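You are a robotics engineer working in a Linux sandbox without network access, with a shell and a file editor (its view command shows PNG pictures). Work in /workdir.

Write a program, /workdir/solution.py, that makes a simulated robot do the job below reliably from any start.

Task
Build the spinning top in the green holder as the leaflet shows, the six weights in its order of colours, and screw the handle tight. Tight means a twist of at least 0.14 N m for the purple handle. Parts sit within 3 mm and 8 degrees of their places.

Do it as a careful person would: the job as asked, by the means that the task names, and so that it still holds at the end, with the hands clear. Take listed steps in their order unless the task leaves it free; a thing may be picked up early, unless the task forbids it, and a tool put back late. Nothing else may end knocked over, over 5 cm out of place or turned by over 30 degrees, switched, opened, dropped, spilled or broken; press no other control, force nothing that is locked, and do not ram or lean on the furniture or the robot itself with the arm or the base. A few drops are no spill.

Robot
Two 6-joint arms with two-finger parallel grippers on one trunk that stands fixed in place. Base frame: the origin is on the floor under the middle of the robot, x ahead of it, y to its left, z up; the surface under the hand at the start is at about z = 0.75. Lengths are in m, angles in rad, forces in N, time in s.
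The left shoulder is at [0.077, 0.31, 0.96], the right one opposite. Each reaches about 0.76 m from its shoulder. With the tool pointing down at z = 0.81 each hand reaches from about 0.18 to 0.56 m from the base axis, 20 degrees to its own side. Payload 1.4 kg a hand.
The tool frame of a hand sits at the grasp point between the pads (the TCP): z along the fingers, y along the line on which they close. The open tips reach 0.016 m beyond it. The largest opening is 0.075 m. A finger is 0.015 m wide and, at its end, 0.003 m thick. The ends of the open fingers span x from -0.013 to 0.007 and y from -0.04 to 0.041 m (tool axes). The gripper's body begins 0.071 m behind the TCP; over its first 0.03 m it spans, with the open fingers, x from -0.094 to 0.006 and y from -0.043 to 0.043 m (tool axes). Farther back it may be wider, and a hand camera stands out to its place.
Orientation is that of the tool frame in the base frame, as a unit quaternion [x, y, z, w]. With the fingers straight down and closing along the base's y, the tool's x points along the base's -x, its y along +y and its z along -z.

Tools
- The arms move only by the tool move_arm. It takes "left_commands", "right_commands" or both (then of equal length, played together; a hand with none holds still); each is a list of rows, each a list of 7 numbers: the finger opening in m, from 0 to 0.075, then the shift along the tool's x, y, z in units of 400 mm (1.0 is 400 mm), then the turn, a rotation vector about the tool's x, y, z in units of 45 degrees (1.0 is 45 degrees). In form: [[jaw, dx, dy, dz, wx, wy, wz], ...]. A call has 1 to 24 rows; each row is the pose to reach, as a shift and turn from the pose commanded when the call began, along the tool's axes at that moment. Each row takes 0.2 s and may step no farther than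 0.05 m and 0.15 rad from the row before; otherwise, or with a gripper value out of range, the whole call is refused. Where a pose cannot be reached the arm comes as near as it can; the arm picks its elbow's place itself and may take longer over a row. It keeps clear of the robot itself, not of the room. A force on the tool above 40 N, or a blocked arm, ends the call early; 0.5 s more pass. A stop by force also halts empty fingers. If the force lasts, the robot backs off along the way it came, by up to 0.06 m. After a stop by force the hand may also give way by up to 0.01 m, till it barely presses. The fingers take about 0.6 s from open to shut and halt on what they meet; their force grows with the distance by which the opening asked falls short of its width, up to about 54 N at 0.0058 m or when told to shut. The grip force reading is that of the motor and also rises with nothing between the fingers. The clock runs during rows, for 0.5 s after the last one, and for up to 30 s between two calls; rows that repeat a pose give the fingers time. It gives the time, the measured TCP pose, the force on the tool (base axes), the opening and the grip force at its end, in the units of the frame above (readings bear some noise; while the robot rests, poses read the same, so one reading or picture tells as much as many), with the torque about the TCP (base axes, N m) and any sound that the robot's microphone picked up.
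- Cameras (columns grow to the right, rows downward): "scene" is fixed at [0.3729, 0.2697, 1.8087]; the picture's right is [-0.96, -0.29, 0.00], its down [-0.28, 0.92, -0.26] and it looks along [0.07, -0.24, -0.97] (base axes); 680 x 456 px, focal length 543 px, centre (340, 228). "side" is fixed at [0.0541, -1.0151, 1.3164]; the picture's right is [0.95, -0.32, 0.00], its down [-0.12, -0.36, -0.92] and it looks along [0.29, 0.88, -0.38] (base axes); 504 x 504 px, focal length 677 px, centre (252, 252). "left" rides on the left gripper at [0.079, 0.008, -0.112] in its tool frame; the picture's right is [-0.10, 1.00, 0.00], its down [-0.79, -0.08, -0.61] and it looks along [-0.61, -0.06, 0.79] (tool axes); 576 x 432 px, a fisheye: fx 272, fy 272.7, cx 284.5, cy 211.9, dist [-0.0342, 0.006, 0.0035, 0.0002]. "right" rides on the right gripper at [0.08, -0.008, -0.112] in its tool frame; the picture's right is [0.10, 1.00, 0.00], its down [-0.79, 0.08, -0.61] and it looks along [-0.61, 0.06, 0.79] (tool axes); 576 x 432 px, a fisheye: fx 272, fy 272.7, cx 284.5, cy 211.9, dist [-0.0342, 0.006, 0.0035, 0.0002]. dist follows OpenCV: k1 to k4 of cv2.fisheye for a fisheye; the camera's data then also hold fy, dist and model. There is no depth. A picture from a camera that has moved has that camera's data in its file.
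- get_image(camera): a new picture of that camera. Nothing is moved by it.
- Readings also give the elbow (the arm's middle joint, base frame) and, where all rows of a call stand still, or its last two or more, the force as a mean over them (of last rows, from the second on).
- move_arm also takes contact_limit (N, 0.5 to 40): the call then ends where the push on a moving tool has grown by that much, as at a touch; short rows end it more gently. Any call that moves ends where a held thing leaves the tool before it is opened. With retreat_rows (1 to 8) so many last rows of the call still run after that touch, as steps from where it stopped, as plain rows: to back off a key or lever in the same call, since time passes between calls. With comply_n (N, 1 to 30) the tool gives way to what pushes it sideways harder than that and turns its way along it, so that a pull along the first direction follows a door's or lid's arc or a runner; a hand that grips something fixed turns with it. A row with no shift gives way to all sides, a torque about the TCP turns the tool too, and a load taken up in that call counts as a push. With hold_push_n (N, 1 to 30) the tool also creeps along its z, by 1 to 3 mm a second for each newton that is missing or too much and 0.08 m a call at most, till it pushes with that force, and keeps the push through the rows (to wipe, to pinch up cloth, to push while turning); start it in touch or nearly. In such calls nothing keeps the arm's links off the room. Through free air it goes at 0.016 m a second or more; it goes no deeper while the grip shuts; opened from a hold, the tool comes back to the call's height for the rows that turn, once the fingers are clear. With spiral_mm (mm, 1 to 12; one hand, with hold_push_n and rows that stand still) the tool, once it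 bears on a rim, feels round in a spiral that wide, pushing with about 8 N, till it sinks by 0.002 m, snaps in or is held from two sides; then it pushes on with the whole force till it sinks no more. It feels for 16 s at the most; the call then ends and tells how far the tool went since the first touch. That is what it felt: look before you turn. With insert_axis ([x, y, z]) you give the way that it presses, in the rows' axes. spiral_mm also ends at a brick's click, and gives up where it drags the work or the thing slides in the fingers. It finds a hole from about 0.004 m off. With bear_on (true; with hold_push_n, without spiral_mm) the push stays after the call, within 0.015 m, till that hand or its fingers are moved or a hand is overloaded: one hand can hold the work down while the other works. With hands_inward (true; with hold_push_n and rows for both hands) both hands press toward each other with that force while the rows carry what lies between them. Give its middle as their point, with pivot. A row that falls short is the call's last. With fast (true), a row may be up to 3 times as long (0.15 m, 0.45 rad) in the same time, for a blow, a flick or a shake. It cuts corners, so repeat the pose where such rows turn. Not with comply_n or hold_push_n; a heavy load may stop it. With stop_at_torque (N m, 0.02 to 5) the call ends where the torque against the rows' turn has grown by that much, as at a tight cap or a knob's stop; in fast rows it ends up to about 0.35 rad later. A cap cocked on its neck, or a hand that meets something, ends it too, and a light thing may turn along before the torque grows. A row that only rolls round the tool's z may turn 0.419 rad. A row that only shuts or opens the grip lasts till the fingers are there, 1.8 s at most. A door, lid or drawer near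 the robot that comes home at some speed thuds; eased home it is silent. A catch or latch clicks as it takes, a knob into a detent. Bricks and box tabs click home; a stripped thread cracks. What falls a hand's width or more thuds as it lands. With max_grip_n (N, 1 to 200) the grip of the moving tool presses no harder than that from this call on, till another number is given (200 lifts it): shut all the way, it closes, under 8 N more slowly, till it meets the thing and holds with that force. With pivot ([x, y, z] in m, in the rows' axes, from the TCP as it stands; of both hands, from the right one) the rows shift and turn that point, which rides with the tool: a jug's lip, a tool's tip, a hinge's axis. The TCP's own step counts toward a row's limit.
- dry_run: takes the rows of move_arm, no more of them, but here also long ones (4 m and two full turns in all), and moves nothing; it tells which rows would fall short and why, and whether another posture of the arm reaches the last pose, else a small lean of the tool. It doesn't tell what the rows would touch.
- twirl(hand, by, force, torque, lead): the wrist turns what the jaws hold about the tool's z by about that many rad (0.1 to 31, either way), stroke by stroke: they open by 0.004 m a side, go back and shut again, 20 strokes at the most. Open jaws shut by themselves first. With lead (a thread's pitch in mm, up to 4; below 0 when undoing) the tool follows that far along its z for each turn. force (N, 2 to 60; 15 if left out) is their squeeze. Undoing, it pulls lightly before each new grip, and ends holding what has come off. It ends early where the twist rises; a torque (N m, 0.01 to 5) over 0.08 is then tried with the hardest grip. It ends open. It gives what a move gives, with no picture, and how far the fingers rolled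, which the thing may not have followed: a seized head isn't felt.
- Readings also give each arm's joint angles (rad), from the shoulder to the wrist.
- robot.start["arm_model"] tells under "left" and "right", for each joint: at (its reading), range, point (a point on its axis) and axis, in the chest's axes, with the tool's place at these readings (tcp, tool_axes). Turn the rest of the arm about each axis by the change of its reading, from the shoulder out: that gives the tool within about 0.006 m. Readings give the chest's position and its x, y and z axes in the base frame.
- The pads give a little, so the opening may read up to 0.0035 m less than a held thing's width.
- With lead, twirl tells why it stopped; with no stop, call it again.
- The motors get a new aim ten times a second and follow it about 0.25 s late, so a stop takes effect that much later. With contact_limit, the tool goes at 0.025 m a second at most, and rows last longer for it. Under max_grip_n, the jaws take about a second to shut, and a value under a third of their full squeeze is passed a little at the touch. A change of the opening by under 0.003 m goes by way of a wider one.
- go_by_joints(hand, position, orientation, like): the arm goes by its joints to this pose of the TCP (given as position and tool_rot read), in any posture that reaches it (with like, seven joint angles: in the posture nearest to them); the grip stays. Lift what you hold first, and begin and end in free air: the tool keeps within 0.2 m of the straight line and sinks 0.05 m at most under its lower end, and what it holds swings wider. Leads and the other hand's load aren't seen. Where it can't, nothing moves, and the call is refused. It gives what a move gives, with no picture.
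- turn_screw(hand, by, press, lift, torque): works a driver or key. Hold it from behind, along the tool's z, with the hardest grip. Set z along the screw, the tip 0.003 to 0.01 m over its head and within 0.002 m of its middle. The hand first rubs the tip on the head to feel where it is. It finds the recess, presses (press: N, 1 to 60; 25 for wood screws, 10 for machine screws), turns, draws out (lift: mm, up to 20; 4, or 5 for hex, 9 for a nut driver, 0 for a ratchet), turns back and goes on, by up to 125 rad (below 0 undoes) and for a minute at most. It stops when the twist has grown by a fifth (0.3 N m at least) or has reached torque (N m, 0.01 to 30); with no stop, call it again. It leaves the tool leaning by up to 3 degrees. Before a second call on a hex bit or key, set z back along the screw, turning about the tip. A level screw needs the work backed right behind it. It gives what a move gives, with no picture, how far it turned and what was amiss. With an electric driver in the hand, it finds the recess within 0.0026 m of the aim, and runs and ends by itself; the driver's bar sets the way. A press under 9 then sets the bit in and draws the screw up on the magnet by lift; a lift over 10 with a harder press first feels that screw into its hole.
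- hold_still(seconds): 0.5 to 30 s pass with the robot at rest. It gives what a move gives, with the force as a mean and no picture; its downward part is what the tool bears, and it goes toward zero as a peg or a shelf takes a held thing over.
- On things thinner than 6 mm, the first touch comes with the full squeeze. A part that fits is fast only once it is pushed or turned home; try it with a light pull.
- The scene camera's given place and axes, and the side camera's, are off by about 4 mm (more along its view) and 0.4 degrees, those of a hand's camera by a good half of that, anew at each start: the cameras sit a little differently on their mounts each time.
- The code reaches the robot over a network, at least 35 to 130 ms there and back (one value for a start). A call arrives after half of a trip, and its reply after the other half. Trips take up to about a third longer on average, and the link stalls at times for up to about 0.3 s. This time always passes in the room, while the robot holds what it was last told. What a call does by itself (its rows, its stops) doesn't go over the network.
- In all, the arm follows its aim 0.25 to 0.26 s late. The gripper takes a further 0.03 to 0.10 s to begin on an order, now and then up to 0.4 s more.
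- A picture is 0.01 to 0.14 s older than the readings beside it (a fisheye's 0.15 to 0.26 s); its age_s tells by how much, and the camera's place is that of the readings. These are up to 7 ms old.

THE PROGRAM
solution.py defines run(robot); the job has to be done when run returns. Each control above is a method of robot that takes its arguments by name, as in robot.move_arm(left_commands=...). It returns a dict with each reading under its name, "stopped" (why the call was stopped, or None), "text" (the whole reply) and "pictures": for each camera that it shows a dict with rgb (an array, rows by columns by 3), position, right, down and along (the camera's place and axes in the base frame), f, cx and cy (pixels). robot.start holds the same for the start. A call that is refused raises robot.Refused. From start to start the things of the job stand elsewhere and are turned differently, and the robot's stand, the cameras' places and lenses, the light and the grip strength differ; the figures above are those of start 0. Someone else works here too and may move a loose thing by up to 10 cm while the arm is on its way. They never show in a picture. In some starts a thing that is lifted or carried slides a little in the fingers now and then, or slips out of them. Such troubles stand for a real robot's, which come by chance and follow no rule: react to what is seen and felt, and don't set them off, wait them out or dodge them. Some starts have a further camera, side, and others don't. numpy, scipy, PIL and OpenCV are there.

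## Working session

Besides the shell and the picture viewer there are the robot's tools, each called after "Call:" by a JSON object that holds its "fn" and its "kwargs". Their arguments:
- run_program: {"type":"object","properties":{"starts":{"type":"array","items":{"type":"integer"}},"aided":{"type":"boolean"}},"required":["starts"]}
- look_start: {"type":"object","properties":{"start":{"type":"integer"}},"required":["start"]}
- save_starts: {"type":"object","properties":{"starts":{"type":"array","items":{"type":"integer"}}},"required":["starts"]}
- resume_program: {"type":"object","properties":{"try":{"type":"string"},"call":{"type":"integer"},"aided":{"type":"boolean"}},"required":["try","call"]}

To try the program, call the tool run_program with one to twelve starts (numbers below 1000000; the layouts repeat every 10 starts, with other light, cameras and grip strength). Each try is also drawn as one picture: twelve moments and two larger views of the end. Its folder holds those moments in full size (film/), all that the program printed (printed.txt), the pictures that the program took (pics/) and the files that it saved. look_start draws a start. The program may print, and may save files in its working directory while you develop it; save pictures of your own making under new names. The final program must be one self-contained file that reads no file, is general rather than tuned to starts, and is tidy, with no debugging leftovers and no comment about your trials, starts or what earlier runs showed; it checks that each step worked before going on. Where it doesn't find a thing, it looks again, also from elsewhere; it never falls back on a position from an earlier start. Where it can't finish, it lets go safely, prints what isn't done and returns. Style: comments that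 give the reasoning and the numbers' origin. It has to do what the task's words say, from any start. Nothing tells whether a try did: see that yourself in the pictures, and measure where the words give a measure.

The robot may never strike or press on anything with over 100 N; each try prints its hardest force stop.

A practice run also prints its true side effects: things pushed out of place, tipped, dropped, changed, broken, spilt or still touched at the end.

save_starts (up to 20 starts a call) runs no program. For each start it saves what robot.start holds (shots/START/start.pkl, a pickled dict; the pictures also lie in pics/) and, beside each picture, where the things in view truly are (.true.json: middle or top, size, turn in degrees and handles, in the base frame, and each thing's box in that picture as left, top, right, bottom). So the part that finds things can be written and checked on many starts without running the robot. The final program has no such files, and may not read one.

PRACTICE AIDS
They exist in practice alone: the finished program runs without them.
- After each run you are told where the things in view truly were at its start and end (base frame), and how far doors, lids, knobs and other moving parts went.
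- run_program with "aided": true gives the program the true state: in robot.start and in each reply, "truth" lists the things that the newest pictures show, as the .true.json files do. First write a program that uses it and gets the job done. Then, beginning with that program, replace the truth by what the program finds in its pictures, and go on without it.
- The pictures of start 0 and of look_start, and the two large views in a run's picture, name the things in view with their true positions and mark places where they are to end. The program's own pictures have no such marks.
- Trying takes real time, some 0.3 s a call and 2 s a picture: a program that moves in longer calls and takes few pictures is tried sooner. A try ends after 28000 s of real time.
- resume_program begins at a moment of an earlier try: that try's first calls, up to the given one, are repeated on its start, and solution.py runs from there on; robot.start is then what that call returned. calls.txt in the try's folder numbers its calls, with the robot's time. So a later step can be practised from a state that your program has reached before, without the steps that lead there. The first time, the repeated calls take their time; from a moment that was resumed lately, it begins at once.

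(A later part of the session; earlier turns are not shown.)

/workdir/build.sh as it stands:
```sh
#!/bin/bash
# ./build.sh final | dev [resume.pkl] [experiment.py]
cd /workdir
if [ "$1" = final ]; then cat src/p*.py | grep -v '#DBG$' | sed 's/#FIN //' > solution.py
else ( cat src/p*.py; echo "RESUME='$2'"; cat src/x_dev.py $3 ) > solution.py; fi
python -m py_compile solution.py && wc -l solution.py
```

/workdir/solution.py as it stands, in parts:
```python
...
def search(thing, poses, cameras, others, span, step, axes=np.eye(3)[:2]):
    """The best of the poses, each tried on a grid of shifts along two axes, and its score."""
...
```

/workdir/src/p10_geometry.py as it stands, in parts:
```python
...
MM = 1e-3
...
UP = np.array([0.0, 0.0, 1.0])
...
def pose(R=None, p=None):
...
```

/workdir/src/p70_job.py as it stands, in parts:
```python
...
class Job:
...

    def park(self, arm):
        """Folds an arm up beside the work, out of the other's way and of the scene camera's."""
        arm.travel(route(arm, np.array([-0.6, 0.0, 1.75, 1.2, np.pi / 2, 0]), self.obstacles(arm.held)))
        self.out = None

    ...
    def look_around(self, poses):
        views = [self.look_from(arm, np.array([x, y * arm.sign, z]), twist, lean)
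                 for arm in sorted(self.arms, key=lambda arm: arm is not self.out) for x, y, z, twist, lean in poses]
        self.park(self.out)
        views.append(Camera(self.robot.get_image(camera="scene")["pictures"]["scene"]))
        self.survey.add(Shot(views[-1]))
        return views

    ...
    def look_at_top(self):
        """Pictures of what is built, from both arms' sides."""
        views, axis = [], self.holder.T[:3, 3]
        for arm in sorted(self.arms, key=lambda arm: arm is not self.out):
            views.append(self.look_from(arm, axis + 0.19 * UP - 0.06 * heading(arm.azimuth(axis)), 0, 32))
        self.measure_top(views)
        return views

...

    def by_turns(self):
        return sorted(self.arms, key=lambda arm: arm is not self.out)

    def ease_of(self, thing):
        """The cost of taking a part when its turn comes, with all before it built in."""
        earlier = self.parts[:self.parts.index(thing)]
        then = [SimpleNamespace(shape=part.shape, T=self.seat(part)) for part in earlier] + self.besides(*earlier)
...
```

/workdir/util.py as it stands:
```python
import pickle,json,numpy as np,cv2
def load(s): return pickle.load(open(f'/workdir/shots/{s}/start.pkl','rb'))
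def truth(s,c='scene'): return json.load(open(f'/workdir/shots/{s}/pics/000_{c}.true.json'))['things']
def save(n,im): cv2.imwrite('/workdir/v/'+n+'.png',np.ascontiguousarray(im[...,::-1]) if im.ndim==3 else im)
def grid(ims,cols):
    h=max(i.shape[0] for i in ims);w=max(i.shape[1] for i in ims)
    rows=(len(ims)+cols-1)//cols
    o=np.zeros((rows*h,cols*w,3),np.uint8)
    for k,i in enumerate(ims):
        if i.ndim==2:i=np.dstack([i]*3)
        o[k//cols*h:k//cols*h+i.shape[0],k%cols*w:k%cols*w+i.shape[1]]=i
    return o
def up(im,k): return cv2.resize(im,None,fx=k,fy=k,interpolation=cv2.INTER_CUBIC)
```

```bash
cd /workdir && sed -n 1760,1960p solution.py | cut -c1-170
```

```text
            self.clutter[0].inset, thing.T = inset * MM, T
            arm, grip, cost = plan(self.by_turns(), thing, seat, self.obstacles(None), least - inset / 4)
            if arm:
                best, least = (T, arm, grip), cost + inset / 4
        self.clutter[0].inset, thing.T = 0.0, best[0]
        return best[1:]

    def set_aside(self, thing):
        """Moves a part to where the hand can get at it well, even once the top has grown."""
        now = thing.T
        for spot in self.free_spots(thing, now):
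            thing.T = spot
            good = self.ease_of(thing) < 6
            thing.T = now
            arm, grip = self.choose(thing, spot) if good else (None, None)
            if arm:
                self.take(arm, thing, grip)
                return self.put_down(arm, [spot])

    def make_room(self, thing):
        if self.out and self.out.held:
            return self.put_down(self.out, self.free_spots(thing, self.taken_from))
        if thing.T is None:
            self.find_things()
        if thing.T is not None and np.linalg.norm((thing.centre - self.holder.centre)[:2]) < 0.16 and self.ease_of(thing) >= 8:
            self.set_aside(thing)

    def add(self, thing):
        if not (self.out and self.out.held):
            if thing.T is None:
                self.find_again(thing)
            if thing.built_in:
                return
            arm, grip = self.choose(thing, self.seat(thing))
            if arm is None or too_flat(thing, self.seat(thing) @ grip):
                self.set_aside(thing)
                arm, grip = self.choose(thing, self.seat(thing))
            if arm is None:
                thing.T = None
                raise Trouble(f"no hand can take the {thing.name} to its place")
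            self.take(arm, thing, grip)
        self.fit_in(self.out)

    def check_weights(self):
        """A second look, from two sides, before the cover shuts them in."""
        views = self.look_at_top()
        if score(self.rotor, self.rotor.T, views, self.besides(self.rotor))[0] < 0.15:
            raise Trouble("the top does not stand upright in the holder")
        for weight in [weight for weight in self.weights if not self.seated(weight, self.seat(weight), views)]:
            weight.T = None

    # ------------------------------------------------------------ screwing

    def turn_handle(self, arm, angle, rise=0.0):
        """Swings the leaning hand about the rod; with its fingers straight down it would not reach this far."""
        T, axis = arm.tool, self.seat(self.handle)[:3, 3]
        way = (rise + 1.25 * MM * angle / (2 * np.pi)) * UP  # The pitch of an 8 mm thread.
        arm.play(paced(lambda share: arm.aim_for(shifted(turned_about(T, axis, share * angle), share * way)), 30 * MM, 0.13))

    def handle_grip(self, arm, twist, lean):
        R = tool_axes(arm.azimuth(self.handle.T[:3, 3]) + twist, lean)
        return pose(R, apply(self.handle.T, HANDLING[HANDLE].grip * UP) - R @ PAD)

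    def widest_stroke(self):
        """The arm and lean that can turn the handle farthest, and half of that turn."""
        for half in np.array([65, 55, 45, 35, 25]) * DEG:
            for arm in self.by_turns():
                for lean in np.array([26, 32, 38, 20, 45]) * DEG:
                    if all(strain(arm, self.handle_grip(arm, twist, lean), 35 * MM, self.besides(self.handle)) < 4 for twist in (half, -half, 0)):
                        return arm, lean, half
        raise Trouble("no hand can turn the handle")

    def twist_on(self, arm):
        """The torque about the rod with which the handle resists being turned clockwise."""
        arm.rest()
        return (arm.torque + np.cross(arm.tool[:3, 3] - self.handle.T[:3, 3], arm.force))[2]

    def measure_handle(self, camera):
        """Measures the handle on the rod; returns how high it is over where it is to end."""
        handle, others = self.handle, self.besides(self.handle)
        self.measure_top([camera])
        seat = self.seat(handle)
        T, _ = search(handle, [seat @ pose(p=gap * MM * UP) for gap in np.arange(0, 10, 0.7)], [camera], others, 3 * MM, 0.5 * MM, np.outer([1, 0], camera.T[:3, 0]))
        handle.T = fit([(HANDLE, T)], [camera], others, spread_about(T, T[:3, 3], [0.3, 0.3, 2], 1))
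        quality = score(handle, handle.T, [camera], others)[0]
        if quality < LIKELY:
            handle.T, handle.built_in = None, False
            raise Trouble("the handle is not on the rod")
        return (inv(seat) @ handle.T)[2, 3] + (self.cone.T - self.seat(self.cone))[2, 3]

    def screw(self):
        self.add(self.handle)
        arm, lean, half = self.widest_stroke()
        wide = HANDLING[HANDLE].width + 14 * MM
        self.go(arm, raised(arm, self.handle_grip(arm, 0, lean), 65 * MM), wide)
        self.measure_handle(arm.look(self.survey))
        arm.glide(self.handle_grip(arm, 0, lean))
        self.turn_handle(arm, half)
        for _ in range(int(9 * np.pi / half)):  # The thread has some six turns.
            space = self.measure_handle(arm.look(self.survey))
            arm.settle(self.handle_grip(arm, half, lean), 0.9 * MM, PAD)
            if space < HOME and self.holds_tight(arm):
                break
            # At 18 N the fingers slip round the handle before they can turn the cone or harm the thread.
            arm.set_jaw(0, max_grip_n=18)
            if space >= HOME:
                arm.shift(-PRESS * UP)
            self.turn_handle(arm, -half - twist_of(arm, arm.tool))
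            arm.set_jaw(wide)
            self.turn_handle(arm, half - twist_of(arm, arm.tool), PRESS)
        else:
            raise Trouble("the handle does not get tight")
        arm.set_jaw(wide)
        self.turn_handle(arm, -twist_of(arm, arm.tool), PRESS)
        self.withdraw(arm, 65 * MM)
        if self.measure_handle(arm.look(self.survey)) > HOME:
            raise Trouble("the handle is not down on the cover")

    def holds_tight(self, arm):
        """Grips hard, bears down and turns on by a few small steps; returns whether the handle then withstands enough twist."""
        self.turn_handle(arm, -4 * DEG)
        friction = max(self.twist_on(arm), 0.1)  # What the joints alone read, with the fingers still open.
        arm.set_jaw(0, max_grip_n=200)
        arm.shift(-PRESS * UP)
        twist = 0.0
        for _ in range(6):  # Wrist and fingers give by some 12 degrees for each N m.
            self.turn_handle(arm, -(1 + 12 * (TIGHT - twist)) * DEG)
            twist = self.twist_on(arm) - friction
            if not 0.06 < twist < TIGHT:
                break
        return twist >= TIGHT

    # ------------------------------------------------------------ the whole

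    def back_off(self):
        """After trouble: frees the hand of what it no longer holds well or could pull the top over with, and lifts it."""
        arm = self.out
        if arm is None:
            return
        arm.rest()
        if arm.held and (not arm.grips() or self.depth(arm) > 3 * MM):
            arm.held.T = None
            self.let_go(arm)
        elif not arm.held and arm.jaw == 0:
            arm.set_jaw(arm.width + 14 * MM)
        if arm.tool[2, 3] < TABLE + 0.22:
            self.withdraw(arm, max(TABLE + 0.1 - arm.tool[2, 3], 30 * MM))

    def persist(self, step, *arguments):
        """Tries a step again after trouble, till the same trouble has come four times, or any ten times."""
        troubles = []
        while True:
            try:
                if troubles:
                    self.back_off()
                return step(*arguments)
            except Trouble as trouble:
                troubles.append(str(trouble))
                if troubles.count(str(trouble)) == 4 or len(troubles) == 10:
                    raise

    def look_over(self):
        self.park(self.arms[1])
        self.read_leaflet(self.find_things())
        if self.holder.T is None:
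            raise Trouble("the green holder is nowhere to be seen")

    def build(self):
        self.persist(self.look_over)
        for thing in self.parts[1:]:
            self.persist(self.make_room, thing)
        for thing in [self.cone, self.ring, self.rotor, *self.weights]:
            self.persist(self.add, thing)
        self.persist(self.check_weights)
        for thing in [*self.weights, self.cover, self.handle]:
            self.persist(self.add, thing)
        self.persist(self.screw)

    def stand_back(self):
        """Lays down what is still in a hand, and takes the hand away from the work."""
        if self.out and self.out.held:
            self.put_down(self.out, self.free_spots(self.out.held, self.taken_from) + [self.taken_from])
        if self.out:
            self.park(self.out)


def run(robot):
    job = Job(robot)
    try:
        job.build()
    except Trouble as trouble:
        undone = [f"the {thing.name} is not fitted" for thing in job.parts if not thing.built_in]
        print(f"Stopped, because {trouble}. Not done:", "; ".join(undone + ["the handle is not screwed tight"]))
        with suppress(Trouble):
            job.back_off()
    try:
        job.persist(job.stand_back)
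    except Trouble as trouble:
        print(f"The hand is not clear of the work, because {trouble}.")
```

```bash
cd /workdir && python - <<'E'
import re
p='src/p10_geometry.py'
s=open(p).read()
doc='''"""Builds the spinning top in its holder as the leaflet shows, and screws the handle tight.

The hands' cameras first survey the table. Its stains tell the cameras' true poses, and with them how
the arms differ from their readings. Then each part is found by its outline and colour, taken,
measured in the fingers, lowered into its place and looked at there. At last the handle is turned
down stroke by stroke, till it withstands well over the twist that is asked.
"""

'''
if not s.startswith('"""'):
    open(p,'w').write(doc+s)
p='src/p70_job.py'
s=open(p).read()
s=s.replace("for arm in sorted(self.arms, key=lambda arm: arm is not self.out) for x, y, z","for arm in self.by_turns() for x, y, z")
s=s.replace("        for arm in sorted(self.arms, key=lambda arm: arm is not self.out):\n","        for arm in self.by_turns():\n")
old='''    def by_turns(self):
        return sorted(self.arms, key=lambda arm: arm is not self.out)

'''
assert old in s
s=s.replace(old,'')
s=s.replace('''    def park(self, arm):
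''','''    def by_turns(self):
        """The arms, the one that is already out first."""
        return sorted(self.arms, key=lambda arm: arm is not self.out)

    def park(self, arm):
''')
old='''        T, _ = search(handle, [seat @ pose(p=gap * MM * UP) for gap in np.arange(0, 10, 0.7)], [camera], others, 3 * MM, 0.5 * MM, np.outer([1, 0], camera.T[:3, 0]))
'''
assert old in s
s=s.replace(old,'''        heights = [seat @ pose(p=rise * MM * UP) for rise in np.arange(0, 10, 0.7)]
        T, _ = search(handle, heights, [camera], others, 3 * MM, 0.5 * MM, np.outer([1, 0], camera.T[:3, 0]))
''')
open(p,'w').write(s)
E
./build.sh final; grep -n -i "dbg\|#FIN\|truth\|print(\|open(\|pickle" solution.py | cut -c1-160; awk 'length>140' solution.py | wc -l
```

```text
1968 solution.py
1962:        print(f"Stopped, because {trouble}. Not done:", "; ".join(undone + ["the handle is not screwed tight"]))
1968:        print(f"The hand is not clear of the work, because {trouble}.")
3
```

Call:
{"fn": "run_program", "kwargs": {"starts": [100,101,102,103,104,105,106,107]}}

```text
start 100: the program ran to its end; ended at 1018 s after 701 calls; force stops 0; side effects: none; picture: runs/025_start100/film.png
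truly, at the start (base frame, m): orange cone middle [0.336, 0.206, 0.777], turned 6.0 degrees; white ring middle [0.459, 0.189, 0.758], turned 34.0 degrees; green rotor middle [0.622, 0.147, 0.766], turned -138.0 degrees; red weight middle [0.402, -0.022, 0.761], turned -84.0 degrees; yellow weight middle [0.414, -0.099, 0.761], turned -86.0 degrees; blue weight middle [0.513, 0.12, 0.761], turned 87.0 degrees; red weight middle [0.422, -0.239, 0.761], turned -169.0 degrees; yellow weight middle [0.297, 0.023, 0.761], turned -41.0 degrees; blue weight middle [0.317, -0.16, 0.761], turned 176.0 degrees; clear cover middle [0.573, -0.059, 0.758], turned -89.0 degrees; purple handle middle [0.354, -0.002, 0.778], turned 58.0 degrees; brown cone middle [0.6, -0.211, 0.772], turned -10.0 degrees; brown cone middle [0.597, -0.359, 0.772], turned 174.0 degrees
truly, at the end (base frame, m): orange cone middle [0.45, 0.05, 0.834], turned 28.0 degrees; white ring middle [0.45, 0.05, 0.847], turned 28.0 degrees; green rotor middle [0.449, 0.05, 0.865], turned -152.0 degrees; red weight middle [0.484, 0.068, 0.87], turned -81.0 degrees; yellow weight middle [0.448, 0.01, 0.87], turned -80.0 degrees; blue weight middle [0.483, 0.029, 0.87], turned 93.0 degrees; red weight middle [0.414, 0.031, 0.87], turned -139.0 degrees; yellow weight middle [0.45, 0.09, 0.87], turned -22.0 degrees; blue weight middle [0.415, 0.071, 0.87], turned -169.0 degrees; clear cover middle [0.449, 0.05, 0.89], turned -76.0 degrees; purple handle middle [0.449, 0.05, 0.927], turned 60.0 degrees; glue bottle middle [0.57, -0.5, 0.804], turned -80.0 degrees; cone holder middle [0.555, -0.61, 0.776], turned -90.0 degrees; brown cone middle [0.597, -0.359, 0.772], turned 174.0 degrees; brown cone middle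 [0.6, -0.211, 0.772], turned -10.0 degrees; glue bottle cap middle [0.71, -0.495, 0.845], turned -100.0 degrees

start 101: the program ran to its end; ended at 901 s after 584 calls; force stops 0; side effects: none; picture: runs/025_start101/film.png
truly, at the start (base frame, m): orange cone middle [0.336, 0.106, 0.777], turned 6.0 degrees; white ring middle [0.467, 0.073, 0.758], turned 66.0 degrees; green rotor middle [0.597, 0.154, 0.766], turned 75.0 degrees; red weight middle [0.42, -0.156, 0.761], turned 106.0 degrees; yellow weight middle [0.568, -0.176, 0.761], turned 71.0 degrees; blue weight middle [0.436, -0.313, 0.761], turned -129.0 degrees; red weight middle [0.462, -0.209, 0.761], turned -166.0 degrees; yellow weight middle [0.56, -0.012, 0.761], turned -71.0 degrees; blue weight middle [0.411, -0.215, 0.761], turned 85.0 degrees; clear cover middle [0.665, -0.059, 0.758], turned 107.0 degrees; purple handle middle [0.362, -0.151, 0.778], turned -11.0 degrees; brown cone middle [0.6, -0.311, 0.772], turned -10.0 degrees; brown cone middle [0.597, -0.459, 0.772], turned 174.0 degrees; brown cone middle [0.7, -0.311, 0.772], turned -2.0 degrees
truly, at the end (base frame, m): orange cone middle [0.45, -0.05, 0.834], turned 28.0 degrees; white ring middle [0.45, -0.05, 0.847], turned 88.0 degrees; green rotor middle [0.449, -0.05, 0.865], turned 28.0 degrees; red weight middle [0.485, -0.031, 0.87], turned 75.0 degrees; yellow weight middle [0.451, -0.01, 0.87], turned 118.0 degrees; blue weight middle [0.416, -0.028, 0.87], turned -91.0 degrees; red weight middle [0.414, -0.068, 0.87], turned -148.0 degrees; yellow weight middle [0.448, -0.09, 0.87], turned -43.0 degrees; blue weight middle [0.482, -0.072, 0.87], turned 78.0 degrees; clear cover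 middle [0.449, -0.05, 0.89], turned 115.0 degrees; purple handle middle [0.45, -0.05, 0.927], turned -31.0 degrees; brown cone middle [0.597, -0.459, 0.772], turned 174.0 degrees; glue bottle middle [0.57, -0.6, 0.804], turned -80.0 degrees; brown cone middle [0.6, -0.311, 0.772], turned -10.0 degrees; cone holder middle [0.555, -0.71, 0.776], turned -90.0 degrees

start 102: the program ran to its end; ended at 1054 s after 671 calls; force stops 0; side effects: none; picture: runs/025_start102/film.png
truly, at the start (base frame, m): orange cone middle [0.386, 0.156, 0.777], turned 6.0 degrees; white ring middle [0.489, 0.216, 0.758], turned -67.0 degrees; green rotor middle [0.63, 0.156, 0.766], turned 143.0 degrees; red weight middle [0.385, -0.131, 0.761], turned 7.0 degrees; yellow weight middle [0.464, -0.198, 0.761], turned 13.0 degrees; blue weight middle [0.319, 0.026, 0.761], turned 153.0 degrees; red weight middle [0.417, -0.221, 0.761], turned -106.0 degrees; yellow weight middle [0.577, -0.139, 0.761], turned -82.0 degrees; blue weight middle [0.36, -0.23, 0.761], turned 94.0 degrees; clear cover middle [0.676, -0.035, 0.758], turned -82.0 degrees; purple handle middle [0.56, -0.062, 0.778], turned 119.0 degrees; brown cone middle [0.65, -0.261, 0.772], turned -10.0 degrees
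truly, at the end (base frame, m): orange cone middle [0.5, 0.0, 0.834], turned 29.0 degrees; white ring middle [0.5, 0.0, 0.847], turned -91.0 degrees; green rotor middle [0.5, 0.0, 0.865], turned 149.0 degrees; red weight middle [0.502, 0.04, 0.87], turned 28.0 degrees; yellow weight middle [0.467, 0.021, 0.87], turned 36.0 degrees; blue weight middle [0.535, 0.019, 0.87], turned 147.0 degrees; red weight middle [0.499, -0.039, 0.87], turned -90.0 degrees; yellow weight middle [0.535, -0.02, 0.87], turned -51.0 degrees; blue weight middle [0.465, -0.019, 0.87], turned 113.0 degrees; clear cover middle [0.5, 0.0, 0.89], turned -74.0 degrees; purple handle middle [0.5, 0.0, 0.927], turned 108.0 degrees; glue bottle middle [0.62, -0.55, 0.804], turned -80.0 degrees; brown cone middle [0.647, -0.409, 0.772], turned 174.0 degrees; cone holder middle [0.605, -0.66, 0.776], turned -90.0 degrees

start 103: the program ran to its end; ended at 1045 s after 682 calls; force stops 0; side effects: none; picture: runs/025_start103/film.png
truly, at the start (base frame, m): orange cone middle [0.233, 0.101, 0.777], turned 51.0 degrees; white ring middle [0.387, -0.065, 0.758], turned 22.0 degrees; green rotor middle [0.514, 0.284, 0.766], turned 21.0 degrees; red weight middle [0.547, -0.081, 0.761], turned -101.0 degrees; yellow weight middle [0.579, -0.152, 0.761], turned 122.0 degrees; blue weight middle [0.441, 0.201, 0.761], turned -59.0 degrees; red weight middle [0.661, -0.156, 0.761], turned 127.0 degrees; yellow weight middle [0.505, -0.048, 0.761], turned -52.0 degrees; blue weight middle [0.533, 0.011, 0.761], turned -146.0 degrees; clear cover middle [0.603, 0.123, 0.758], turned -27.0 degrees; purple handle middle [0.315, 0.204, 0.778], turned 30.0 degrees
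truly, at the end (base frame, m): orange cone middle [0.424, 0.071, 0.834], turned 73.0 degrees; white ring middle [0.424, 0.071, 0.847], turned 13.0 degrees; green rotor middle [0.425, 0.071, 0.865], turned 13.0 degrees; red weight middle [0.413, 0.034, 0.87], turned -84.0 degrees; yellow weight middle [0.452, 0.042, 0.87], turned 164.0 degrees; blue weight middle [0.386, 0.062, 0.87], turned -84.0 degrees; red weight middle [0.437, 0.11, 0.87], turned 168.0 degrees; yellow weight middle [0.397, 0.101, 0.87], turned 80.0 degrees; blue weight middle [0.464, 0.081, 0.87], turned -155.0 degrees; clear cover middle [0.425, 0.071, 0.89], turned -45.0 degrees; purple handle middle [0.424, 0.071, 0.927], turned 16.0 degrees; olive crate middle [0.29, 0.615, 0.815], turned -48.0 degrees

start 104: the program ran to its end; ended at 933 s after 632 calls; force stops 0; side effects: none; picture: runs/025_start104/film.png
truly, at the start (base frame, m): orange cone middle [0.336, 0.206, 0.777], turned 6.0 degrees; white ring middle [0.466, 0.166, 0.758], turned -68.0 degrees; green rotor middle [0.624, 0.175, 0.766], turned 38.0 degrees; red weight middle [0.293, -0.075, 0.761], turned 22.0 degrees; yellow weight middle [0.476, -0.182, 0.761], turned -30.0 degrees; blue weight middle [0.629, 0.022, 0.761], turned -95.0 degrees; red weight middle [0.339, -0.115, 0.761], turned 51.0 degrees; yellow weight middle [0.454, -0.056, 0.761], turned -119.0 degrees; blue weight middle [0.429, -0.115, 0.761], turned -37.0 degrees; clear cover middle [0.583, -0.07, 0.758], turned 4.0 degrees; purple handle middle [0.403, -0.018, 0.778], turned 18.0 degrees; brown cone middle [0.6, -0.211, 0.772], turned -10.0 degrees; brown cone middle [0.597, -0.359, 0.772], turned 174.0 degrees
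truly, at the end (base frame, m): orange cone middle [0.45, 0.05, 0.834], turned 29.0 degrees; white ring middle [0.45, 0.05, 0.847], turned -91.0 degrees; green rotor middle [0.45, 0.05, 0.865], turned 28.0 degrees; red weight middle [0.486, 0.069, 0.87], turned 71.0 degrees; yellow weight middle [0.453, 0.09, 0.87], turned -23.0 degrees; blue weight middle [0.484, 0.029, 0.87], turned -67.0 degrees; red weight middle [0.415, 0.032, 0.87], turned 58.0 degrees; yellow weight middle [0.449, 0.01, 0.87], turned -175.0 degrees; blue weight middle [0.417, 0.072, 0.87], turned -20.0 degrees; clear cover middle [0.45, 0.05, 0.89], turned 43.0 degrees; purple handle middle [0.45, 0.05, 0.927], turned 3.0 degrees; glue bottle middle [0.57, -0.5, 0.804], turned -80.0 degrees; cone holder middle [0.555, -0.61, 0.776], turned -90.0 degrees; brown cone middle [0.597, -0.359, 0.772], turned 174.0 degrees; brown cone middle [0.6, -0.211, 0.772], turned -10.0 degrees

start 105: the program ran to its end; ended at 678 s after 404 calls; force stops 0; side effects: none; picture: runs/025_start105/film.png
truly, at the start (base frame, m): orange cone middle [0.336, 0.206, 0.777], turned 6.0 degrees; white ring middle [0.43, -0.051, 0.758], turned -22.0 degrees; green rotor middle [0.562, 0.244, 0.766], turned -119.0 degrees; red weight middle [0.502, -0.158, 0.761], turned 84.0 degrees; yellow weight middle [0.316, -0.154, 0.761], turned -54.0 degrees; blue weight middle [0.335, 0.007, 0.761], turned 8.0 degrees; red weight middle [0.683, -0.078, 0.761], turned 55.0 degrees; yellow weight middle [0.535, 0.121, 0.761], turned 65.0 degrees; blue weight middle [0.349, -0.238, 0.761], turned 154.0 degrees; clear cover middle [0.626, 0.068, 0.758], turned -93.0 degrees; purple handle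 middle [0.284, 0.076, 0.778], turned 25.0 degrees; glue bottle middle [0.57, -0.5, 0.804], turned -80.0 degrees; cone holder middle [0.555, -0.61, 0.776], turned -90.0 degrees; brown cone middle [0.597, -0.359, 0.772], turned 174.0 degrees
truly, at the end (base frame, m): orange cone middle [0.451, 0.05, 0.834], turned 30.0 degrees; white ring middle [0.451, 0.05, 0.847], turned -30.0 degrees; green rotor middle [0.451, 0.049, 0.865], turned -149.0 degrees; red weight middle [0.502, -0.158, 0.761], turned 84.0 degrees; yellow weight middle [0.316, -0.154, 0.761], turned -54.0 degrees; blue weight middle [0.486, 0.029, 0.869], turned 10.0 degrees; red weight middle [0.683, -0.078, 0.761], turned 55.0 degrees; yellow weight middle [0.452, 0.009, 0.87], turned 54.0 degrees; blue weight middle [0.349, -0.238, 0.761], turned 154.0 degrees; clear cover middle [0.626, 0.068, 0.758], turned -93.0 degrees; purple handle middle [0.284, 0.076, 0.778], turned 25.0 degrees; glue bottle middle [0.57, -0.5, 0.804], turned -80.0 degrees; cone holder middle [0.555, -0.61, 0.776], turned -90.0 degrees; brown cone middle [0.597, -0.359, 0.772], turned 174.0 degrees
Stopped, because the red weight is not where it was. Not done: the red weight is not fitted; the blue weight is not fitted; the yellow weight is not fitted; the red weight is not fitted; the clear cover is not fitted; the purple handle is not fitted; the handle is not screwed tight

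start 106: the program ran to its end; ended at 944 s after 629 calls; force stops 0; side effects: none; picture: runs/025_start106/film.png
truly, at the start (base frame, m): orange cone middle [0.269, 0.136, 0.777], turned 51.0 degrees; white ring middle [0.391, 0.34, 0.758], turned 110.0 degrees; green rotor middle [0.595, 0.298, 0.766], turned 148.0 degrees; red weight middle [0.465, -0.078, 0.761], turned -12.0 degrees; yellow weight middle [0.569, 0.03, 0.761], turned 81.0 degrees; blue weight middle [0.525, -0.127, 0.761], turned 49.0 degrees; red weight middle [0.653, -0.026, 0.761], turned -47.0 degrees; yellow weight middle [0.337, 0.199, 0.761], turned 133.0 degrees; blue weight middle [0.51, -0.054, 0.761], turned 166.0 degrees; clear cover middle [0.635, 0.136, 0.758], turned -50.0 degrees; purple handle middle [0.418, 0.017, 0.778], turned 111.0 degrees
truly, at the end (base frame, m): orange cone middle [0.46, 0.106, 0.834], turned 73.0 degrees; white ring middle [0.459, 0.106, 0.847], turned 73.0 degrees; green rotor middle [0.46, 0.106, 0.865], turned 132.0 degrees; red weight middle [0.448, 0.069, 0.87], turned -1.0 degrees; yellow weight middle [0.487, 0.077, 0.87], turned 85.0 degrees; blue weight middle [0.421, 0.098, 0.87], turned 74.0 degrees; red weight middle [0.472, 0.144, 0.87], turned -38.0 degrees; yellow weight middle [0.433, 0.135, 0.87], turned 125.0 degrees; blue weight middle [0.499, 0.114, 0.87], turned 180.0 degrees; clear cover middle [0.459, 0.107, 0.89], turned -56.0 degrees; purple handle middle [0.459, 0.107, 0.927], turned 87.0 degrees; olive crate middle [0.325, 0.651, 0.815], turned -48.0 degrees

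start 107: the program ran to its end; ended at 962 s after 636 calls; force stops 0; side effects: none; picture: runs/025_start107/film.png
truly, at the start (base frame, m): orange cone middle [0.336, 0.206, 0.777], turned 6.0 degrees; white ring middle [0.446, 0.249, 0.758], turned 4.0 degrees; green rotor middle [0.62, 0.109, 0.766], turned -59.0 degrees; red weight middle [0.4, -0.108, 0.761], turned 3.0 degrees; yellow weight middle [0.466, -0.08, 0.761], turned -84.0 degrees; blue weight middle [0.437, -0.194, 0.761], turned -161.0 degrees; red weight middle [0.42, -0.242, 0.761], turned 84.0 degrees; yellow weight middle [0.354, 0.065, 0.761], turned -145.0 degrees; blue weight middle [0.351, -0.145, 0.761], turned 10.0 degrees; clear cover middle [0.58, -0.045, 0.758], turned -11.0 degrees; purple handle middle [0.505, 0.163, 0.778], turned -127.0 degrees; brown cone middle [0.6, -0.211, 0.772], turned -10.0 degrees; brown cone middle [0.597, -0.359, 0.772], turned 174.0 degrees; brown cone middle [0.7, -0.211, 0.772], turned -2.0 degrees
truly, at the end (base frame, m): orange cone middle [0.45, 0.05, 0.834], turned 28.0 degrees; white ring middle [0.45, 0.05, 0.847], turned -32.0 degrees; green rotor middle [0.45, 0.05, 0.865], turned -93.0 degrees; red weight middle [0.414, 0.031, 0.87], turned 13.0 degrees; yellow weight middle [0.447, 0.01, 0.87], turned -76.0 degrees; blue weight middle [0.417, 0.071, 0.87], turned -132.0 degrees; red weight middle [0.485, 0.068, 0.87], turned 115.0 degrees; yellow weight middle [0.452, 0.089, 0.87], turned -163.0 degrees; blue weight middle [0.483, 0.028, 0.87], turned 52.0 degrees; clear cover middle [0.45, 0.051, 0.89], turned 3.0 degrees; purple handle middle [0.45, 0.05, 0.927], turned -142.0 degrees; glue bottle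 middle [0.57, -0.5, 0.804], turned -80.0 degrees; cone holder middle [0.555, -0.61, 0.776], turned -90.0 degrees; brown cone middle [0.597, -0.359, 0.772], turned 174.0 degrees; brown cone middle [0.6, -0.211, 0.772], turned -10.0 degrees
```

```bash
cd /workdir; cp -r src src_bak_025; ls runs/025_start105 runs/025_start105/pics | head -30; ls runs/025_start105/pics | wc -l; tail -n 215 runs/025_start105/calls.txt | cut -c1-90 | grep -n "get_image" | awk '{printf "%s | ", $0}' | cut -c1-3000; cat dev.py | head -60; cat d_show.py
```

```text
runs/025_start105:
calls.txt
film
film.png
pics
printed.txt
solution.py

runs/025_start105/pics:
000_left.json
000_left.png
000_right.json
000_right.png
000_scene.json
000_scene.png
000_side.json
000_side.png
005_left.json
005_left.png
007_left.json
007_left.png
011_left.json
011_left.png
014_left.json
014_left.png
018_left.json
018_left.png
022_left.json
022_left.png
026_left.json
254
2:191 280.8 s get_image | 6:195 285.0 s get_image | 10:199 289.0 s get_image | 15:204 313.4 s get_image | 17:206 314.6 s get_image | 20:209 317.6 s get_image | 22:211 318.8 s get_image | 25:214 321.5 s get_image | 27:216 322.6 s get_image | 31:220 329.6 s get_image | 35:224 338.3 s get_image | 38:227 344.2 s get_image | 41:230 347.8 s get_image | 44:233 352.0 s get_image | 47:236 356.0 s get_image | 50:239 361.7 s get_image | 53:242 368.1 s get_image | 57:246 377.4 s get_image | 60:249 380.9 s get_image | 63:252 385.1 s get_image | 66:255 389.2 s get_image | 69:258 394.7 s get_image | 72:261 400.6 s get_image | 74:263 405.5 s get_image | 77:266 429.4 s get_image | 79:268 430.5 s get_image | 82:271 433.6 s get_image | 84:273 434.8 s get_image | 87:276 437.5 s get_image | 89:278 438.6 s get_image | 93:282 445.7 s get_image | 97:286 454.4 s get_image |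 100:289 460.4 s get_image | 103:292 463.8 s get_image | 106:295 468.1 s get_image | 109:298 472.1 s get_image | 112:301 477.9 s get_image | 115:304 484.4 s get_image | 119:308 493.6 s get_image | 122:311 497.2 s get_image | 125:314 501.4 s get_image | 128:317 505.5 s get_image | 131:320 511.0 s get_image | 134:323 517.0 s get_image | 136:325 522.1 s get_image | 139:328 545.7 s get_image | 141:330 546.8 s get_image | 144:333 549.9 s get_image | 146:335 551.1 s get_image | 149:338 553.8 s get_image | 151:340 555.0 s get_image | 155:344 562.1 s get_image | 159:348 570.9 s get_image | 162:351 577.0 s get_image | 165:354 580.5 s get_image | 168:357 584.7 s get_image | 171:360 588.7 s get_image | 174:363 594.5 s get_image | 177:366 600.3 s get_image | 181:370 609.5 s get_image | 184:373 613.0 s get_image | 187:376 617.2 s get_image | 190:379 621.4 s get_image | 193:382 626.9 s get_image | 196:385 632.7 s get_image | 198:387 637.8 s get_image | 201:390 661.2 s get_image | 203:392 662.4 s get_image | 206:395 665.7 s get_image | 208:397 666.8 s get_image | 211:400 669.5 s get_image | 213:402 670.7 s get_image | 
import os
os.environ.setdefault('OPENBLAS_NUM_THREADS','1')
from util import *
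import glob,time,sys
for _f in sorted(glob.glob('/workdir/src/p*.py')): exec(compile(open(_f).read(),_f,'exec'))
np.set_printoptions(precision=4,suppress=True,linewidth=200)
def log(n,s='*'): return pickle.load(open(sorted(glob.glob(f'/workdir/runs/{n:03d}_start{s}/log.pkl'))[0],'rb'))
def circ(c,r,z,n=40,yaw=0):
    a=np.linspace(0,2*np.pi,n+1)+yaw;return np.c_[c[0]+r*np.cos(a),c[1]+r*np.sin(a),np.full(n+1,z)]
def poly(im,uv,k,col=(255,0,255)): cv2.polylines(im,[np.round(((uv+.5)*k-.5)*16).astype(np.int32)],False,col,1,cv2.LINE_AA,4)
def rect(v,x0,x1,y0,y1,res,z=0.75):
    X,Y=np.meshgrid(np.arange(x1,x0,-res),np.arange(y1,y0,-res),indexing='ij')
    uv=v.project(np.dstack([X,Y,X*0+z])).astype(np.float32)
    return cv2.remap(v.rgb,uv[...,0],uv[...,1],cv2.INTER_CUBIC)
def rd(r,side): return np.array(r[side+'_joint angles'])[Chain.USED],pose(Rotation.from_quat(r[side+'_tool_rot']).as_matrix(),r[side+'_position'])
def views(s):
    D=pickle.load(open(f'/workdir/ba{s}.pkl','rb'));V=[]
    for d in D[:-1]:
        c=Camera(d['pic']);c.T=d['T'];c.d=d;V.append(c)
    return V,{t['name']:t for t in D[-1]['truth']},D[-1]
def zoom(c,p,half,n=300,ret=False):
    p=np.array(p);z=unit(p-c.T[:3,3]);x=unit(np.cross(z,UP));y=np.cross(z,x)
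    a=np.linspace(-half,half,n);X,Y=np.meshgrid(a,a)
    uv=c.project(p+X[...,None]*x+Y[...,None]*y).astype(np.float32)
    im=cv2.remap(c.rgb,uv[...,0],uv[...,1],cv2.INTER_CUBIC)
    def f(P):
        d=P-c.T[:3,3];k=np.linalg.norm(p-c.T[:3,3])/(d@z)
        return (np.stack([d@x*k,d@y*k],-1)+half)/(2*half)*(n-1)
    return (im,f) if ret else im
def mk(): return [Thing('holder',HOLDER,'green'),Thing('green rotor',ROTOR,'green'),Thing('orange cone',CONE,'orange'),Thing('purple handle',HANDLE,'purple')]+[Thing(c+' weight',WEIGHT,c) for c in ('red','yellow','blue')*2]+[Thing('white ring',RING,'pale'),Thing('clear cover',COVER,'pale')]
def dbg(*a,level=1):
    if level<=1: print(*[np.round(x,1) if isinstance(x,np.ndarray) else x for x in a])
SH={'cone':CONE,'ring':RING,'rotor':ROTOR,'weight':WEIGHT,'cover':COVER,'handle':HANDLE}
def tpose(t):
    sh=SH[t['name'].split()[-1]];R=rotv([0,0,t['yaw']*DEG])@rotv([t['tilt']*DEG,0,0]);return pose(R,np.array(t['centre'])-R@sh.middle)
def rdir(n,s=''): return sorted(glob.glob(f'/workdir/runs/{n:03d}_start{s}*'))[0]
def looks(n,s=''):
    d=rdir(n,s);L,K=pickle.load(open(d+'/log.pkl','rb'))
    G=[c for c,nm,k,r in L if nm=='get_image']
    F=dict(zip(G,sorted(glob.glob(d+'/pics/*.png'),key=lambda f:int(f.split('/')[-1].split('_')[0]))[-len(G):]))
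    return {k['call']:SimpleNamespace(file=F[k['call']],**k) for k in K},L
def cam(k):
    p=json.load(open(k.file[:-4]+'.json'));p['rgb']=cv2.imread(k.file)[...,::-1].copy();c=Camera(p);c.T=k.T;c.mount=k.mount;c.jaw=k.jaw;return c
def thingsof(k):
    o=[]
    for i,(n,T,b) in enumerate(k.things):
        w=n.split();t=Thing(n,dict(SH,holder=HOLDER)[w[1]],'pale' if w[0] in('white','clear') else w[0]);t.T=k.tool@k.hold if i==k.held else T;t.built_in=b;o.append(t)
    return o
def bright(im): return np.clip(im*(215/np.percentile(im,97)),0,255).astype(np.uint8)
def overlay(c,th,p,half,n=400,only=None):
    im,f=zoom(c,p,half,n,True);im=bright(im)
    for t in (th if only is None else only):
        if t.T is None or np.linalg.norm(t.centre-p)>half*3:continue
        P=outline(t.shape,t.T,c,[x for x in th if x is not t])[0]
        for u in f(P):cv2.circle(im,(int(u[0]*16),int(u[1]*16)),8,(255,0,255),-1,cv2.LINE_AA,4)
    return im
import types
SHAPES={k:v for k,v in globals().items() if isinstance(v,Shape)}
def mmdeg(x): return np.r_[x[:3]/MM,x[3:]/DEG]
def versus(t): return ''
from dev import *
n,s,half=int(sys.argv[1]),sys.argv[2],float(sys.argv[3])*MM
K,L=looks(n,s);ims=[]
for c in sys.argv[4:]:
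    k=K[int(c)];cm=cam(k);th=thingsof(k);p=th[k.held].centre if k.held is not None else apply(k.tool,PAD)-.02*UP
    ims.append(np.vstack([bright(zoom(cm,p,half,330)),overlay(cm,th,p,half,330)]))
save('a',np.hstack(ims))
```

View /workdir/runs/025_start105/film.png

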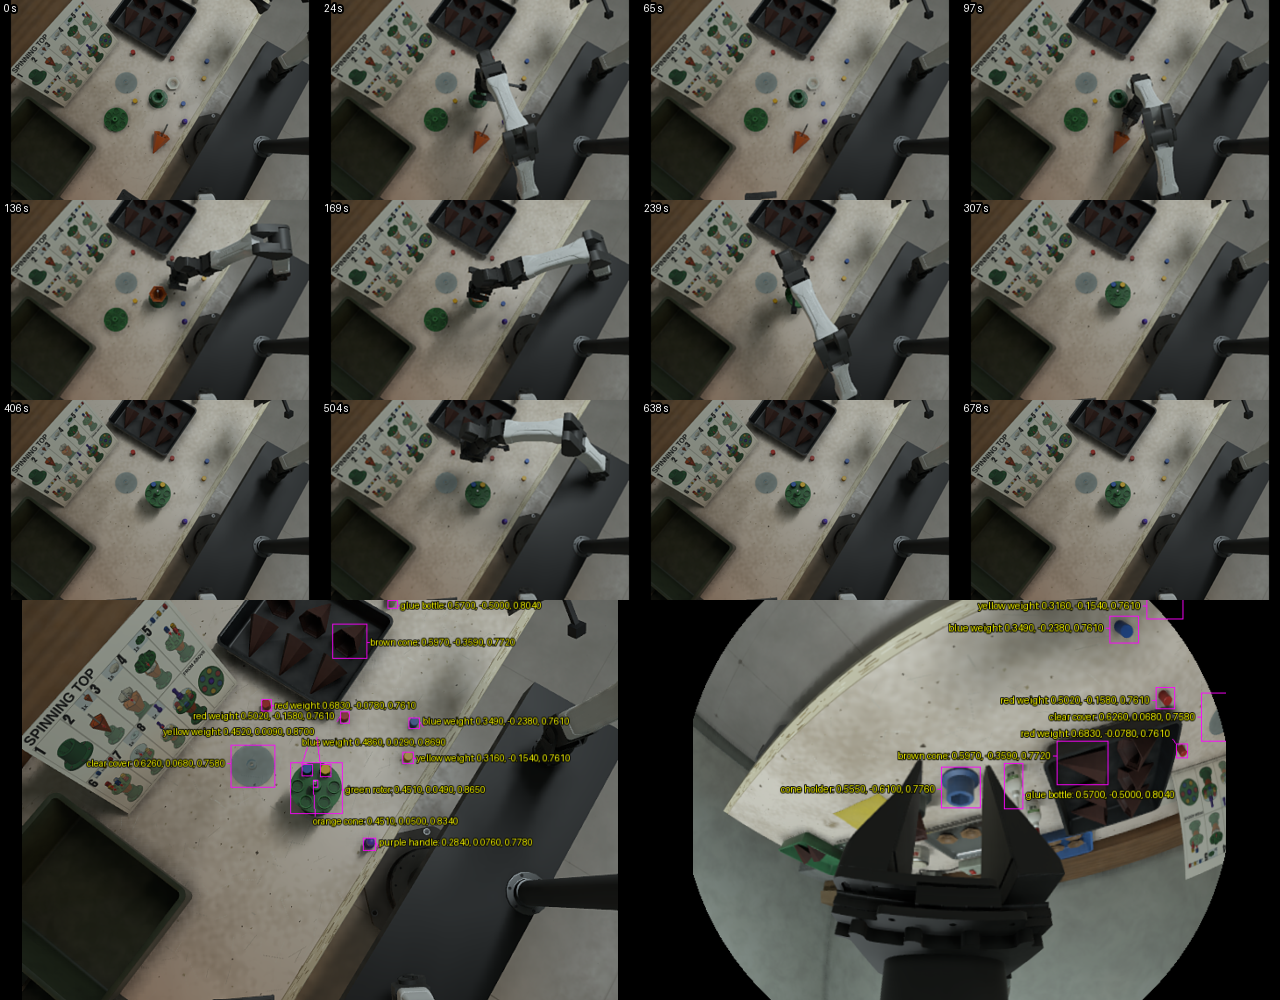

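```bash
cd /workdir && sed -n 150,222p runs/025_start105/calls.txt | cut -c1-60 | awk '{printf "%s | ", $0}'; ls runs/025_start105/pics | grep png | tr '\n' ' ' | cut -c700-1500; python - <<'E'
import cv2,glob,numpy as np
F=sorted(glob.glob('/workdir/runs/025_start105/pics/*.png'))
sel=[f for f in F if 203<=int(f.split('/')[-1][:3])<=218]
print(sel)
ims=[cv2.imread(f) for f in sel if 'right' in f or 'left' in f][:6]
cv2.imwrite('/workdir/v/a.png',np.vstack([np.hstack(ims[:3]),np.hstack(ims[3:6])]))
E
```

```text
150 230.1 s move_arm | 151 231.2 s hold_still | 152 231.3 s get_image | 153 232.6 s move_arm | 154 234.0 s move_arm | 155 235.0 s hold_still | 156 235.1 s get_image | 157 239.4 s move_arm | 158 240.5 s hold_still | 159 240.6 s get_image | 160 242.5 s move_arm | 161 243.5 s hold_still | 162 243.6 s get_image | 163 245.8 s move_arm | 164 246.9 s move_arm | 165 248.3 s move_arm | 166 249.4 s hold_still | 167 249.4 s get_image | 168 250.5 s move_arm | 169 252.1 s move_arm | 170 253.2 s hold_still | 171 253.2 s get_image | 172 259.3 s move_arm | 173 260.5 s move_arm | 174 261.5 s hold_still | 175 261.6 s get_image | 176 263.5 s move_arm | 177 264.6 s hold_still | 178 264.6 s get_image | 179 266.1 s move_arm | 180 267.2 s hold_still | 181 267.3 s get_image | 182 268.6 s move_arm | 183 270.0 s move_arm | 184 271.0 s hold_still | 185 271.1 s get_image | 186 276.5 s move_arm | 187 277.6 s hold_still | 188 277.7 s get_image | 189 279.6 s move_arm | 190 280.7 s hold_still | 191 280.8 s get_image | 192 282.5 s move_arm | 193 283.8 s move_arm | 194 284.9 s hold_still | 195 285.0 s get_image | 196 286.2 s move_arm | 197 287.9 s move_arm | 198 288.9 s hold_still | 199 289.0 s get_image | 200 306.6 s move_arm | 201 307.8 s move_arm | 202 312.3 s move_arm | 203 313.4 s hold_still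 | 204 313.4 s get_image | 205 314.5 s hold_still | 206 314.6 s get_image | 207 316.5 s move_arm | 208 317.6 s hold_still | 209 317.6 s get_image | 210 318.7 s hold_still | 211 318.8 s get_image | 212 320.4 s move_arm | 213 321.4 s hold_still | 214 321.5 s get_image | 215 322.6 s hold_still | 216 322.6 s get_image | 217 325.0 s move_arm | 218 328.5 s move_arm | 219 329.6 s hold_still | 220 329.6 s get_image | 221 333.7 s move_arm | 222 337.2 s move_arm | ft.png 216_left.png 219_left.png 223_left.png 227_left.png 231_left.png 237_right.png 239_right.png 242_right.png 244_right.png 247_right.png 249_right.png 254_right.png 258_left.png 262_left.png 265_left.png 268_left.png 271_left.png 275_left.png 278_left.png 282_right.png 286_right.png 289_right.png 292_right.png 295_right.png 298_right.png 301_scene.png 305_right.png 307_right.png 310_right.png 312_right.png 315_right.png 317_right.png 321_right.png 326_left.png 329_left.png 332_left.png 335_left.png 338_left.png 342_left.png 345_left.png 349_right.png 352_right.png 355_right.png 359_right.png 362_right.png 365_right.png 367_scene.png 370_right.png 372_right.png 376_right.png 378_right.png 381_right.png 383_right.png 387_right.png 391_left.png 394_left.png 398_left.png 401_left.png 404_l
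['/workdir/runs/025_start105/pics/205_left.png', '/workdir/runs/025_start105/pics/208_left.png', '/workdir/runs/025_start105/pics/212_left.png', '/workdir/runs/025_start105/pics/216_left.png']Traceback (most recent call last):
  File "<stdin>", line 6, in <module>
    return _nx.concatenate(arrs, 0, dtype=dtype, casting=casting)
           ~~~~~~~~~~~~~~~^^^^^^^^^^^^^^^^^^^^^^^^^^^^^^^^^^^^^^^
ValueError: all the input array dimensions except for the concatenation axis must match exactly, but along dimension 1, the array at index 0 has size 1728 and the array at index 1 has size 576
```

View /workdir/v/a.png

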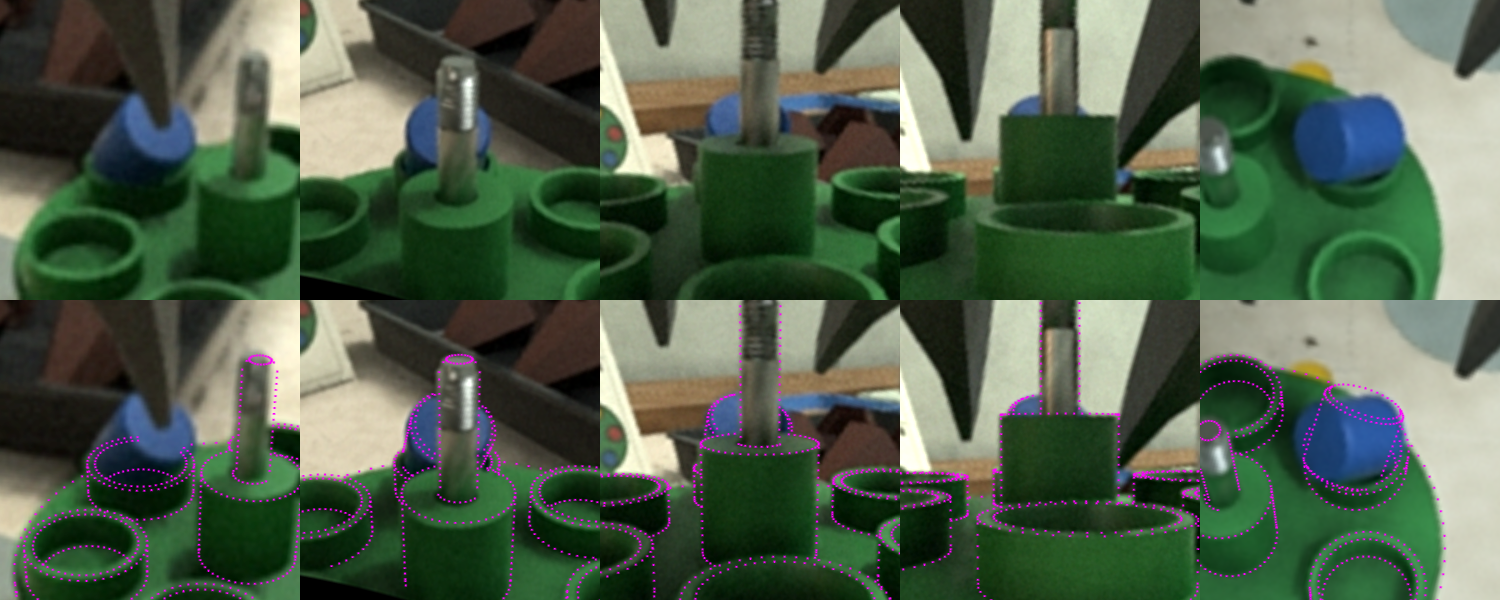

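```bash
cd /workdir && python - <<'E'
import cv2,glob,numpy as np
ims=[cv2.imread(f'/workdir/runs/025_start105/pics/{n}_right.png') for n in (239,244,249,254)]
cv2.imwrite('/workdir/v/b.png',np.vstack([np.hstack(ims[:2]),np.hstack(ims[2:4])]))
E
cat src/x_dev.py | head -120
```

```text
# ================================================================ dev shim
import pickle, sys, types, traceback, time, resource
np.set_printoptions(precision=1, suppress=True, linewidth=220)
DEV = SimpleNamespace(calls=0, truth=[], log=[], looks=[], t=0, job=None, out=open('full.txt', 'w'))
LIMIT = 1100
def mmdeg(x): return np.r_[x[:3] / MM, x[3:] / DEG]
def dbg(*a, level=1):
    text = ' '.join('[' + ' '.join('%.1f' % v for v in x.ravel()) + ']' if isinstance(x, np.ndarray) else str(x) for x in a)
    DEV.out.write('%d%s%s\n' % (DEV.calls, ' ' if level <= 1 else '~', text)); DEV.out.flush()
    if level <= 0: print(text)
def versus(thing):
    if thing.T is None: return 'none'
    tr = [t for t in DEV.truth if t['name'] == thing.name]
    p = apply(thing.T, thing.shape.middle)
    if not tr: return 'at(%.0f %.0f %.0f)t%.1f' % (*(p / MM), tilt_of(thing.T) / DEG)
    t = min(tr, key=lambda t: np.linalg.norm(p - t['centre']))
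    return 'err(%.1f %.1f %.1f)z%.0f t%.1f/%d' % (*((p - t['centre']) / MM), t['centre'][2] / MM, tilt_of(thing.T) / DEG, t['tilt'])
def handle_truth():
    d = {t['name']: t for t in DEV.truth}
    return (d['purple handle']['centre'][2], d['purple handle']['yaw'] - d['orange cone']['yaw']) if 'purple handle' in d and 'orange cone' in d else ''
class Proxy:
    def __init__(s, robot): s.r = robot; s.start = robot.start; s.Refused = robot.Refused
    def __getattr__(s, name):
        def call(**kw):
            assert DEV.calls < LIMIT, 'call limit'
            r = getattr(s.r, name)(**kw); DEV.calls += 1; DEV.t = r.get('t', DEV.t)
            if name == 'get_image' and 'truth' in r: DEV.truth = r['truth']
            DEV.log.append((DEV.calls, name, {k: v for k, v in kw.items() if not k.endswith('commands')}, {k: v for k, v in r.items() if k != 'pictures'}))
            odd = [x for x in r.get('text', '').split('\n') if name != 'get_image' and x and not x.startswith(('left_', 'right_', 'chest', 't:', 'left joints', 'right joints', 'truth', 'stops so far'))]
            if odd: dbg('  !', name, str(odd)[:400])
            return r
        return call
SHAPES = {k: v for k, v in globals().items() if isinstance(v, Shape)}
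_m = sys.modules['sol'] = types.ModuleType('sol')
for _k, _v in list(globals().items()):
    if isinstance(_v, type) and _v.__module__ == Shape.__module__ and _v is not Shape: _v.__module__ = 'sol'; setattr(_m, _k, _v)
class Pick(pickle.Pickler):
    def persistent_id(s, o):
        if isinstance(o, Shape): return [k for k, v in SHAPES.items() if v is o][0]
        if isinstance(o, Proxy): return 'robot'
        if isinstance(o, np.ndarray) and o.ndim >= 2 and o.shape[0] > 400 and o.shape[1] > 400 and o.shape[0] != o.shape[1]: return 'none'
def checkpoint(job, name):
    dbg('CHECKPOINT', name, 't=%.0f cpu=%.0f rss=%d' % (DEV.t, time.process_time(), resource.getrusage(0).ru_maxrss // 1024), level=2)
    with open('cp%d.pkl' % DEV.calls, 'wb') as f: Pick(f).dump(job)
_look = Arm.look
def look(self, survey):
    c = _look(self, survey)
    DEV.looks.append(dict(call=DEV.calls, side=self.side, T=c.T.copy(), mount=c.mount, jaw=c.jaw, tool=self.tool, hold=self.hold, held=None if self.held is None else DEV.job.things.index(self.held),
                          things=[(t.name, None if t.T is None else t.T.copy(), t.built_in) for t in DEV.job.things], truth=DEV.truth, q=self.q, read=self.read, known=c.known))
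    return c
Arm.look = look
def run(robot):
    robot = Proxy(robot)
    if RESUME:
        class Un(pickle.Unpickler):
            def persistent_load(s, k): return robot if k == 'robot' else SHAPES.get(k)
        job = Un(open(RESUME, 'rb')).load(); DEV.calls = int(RESUME.split('cp')[-1][:-4])
    else:
        job = Job(robot)
    DEV.job = job
    try:
        experiment(job) if 'experiment' in globals() else (job.build(), job.persist(job.stand_back))
    except Exception:
        dbg(traceback.format_exc().replace('\n', '\n%d~' % DEV.calls), level=2); dbg(traceback.format_exc()[-150:], level=0)
    finally:
        pickle.dump((DEV.log, DEV.looks), open('log.pkl', 'wb'))
        dbg('calls', DEV.calls, 't', DEV.t, 'cpu %.0f' % time.process_time(), 'tight', job.tight, level=0)
```

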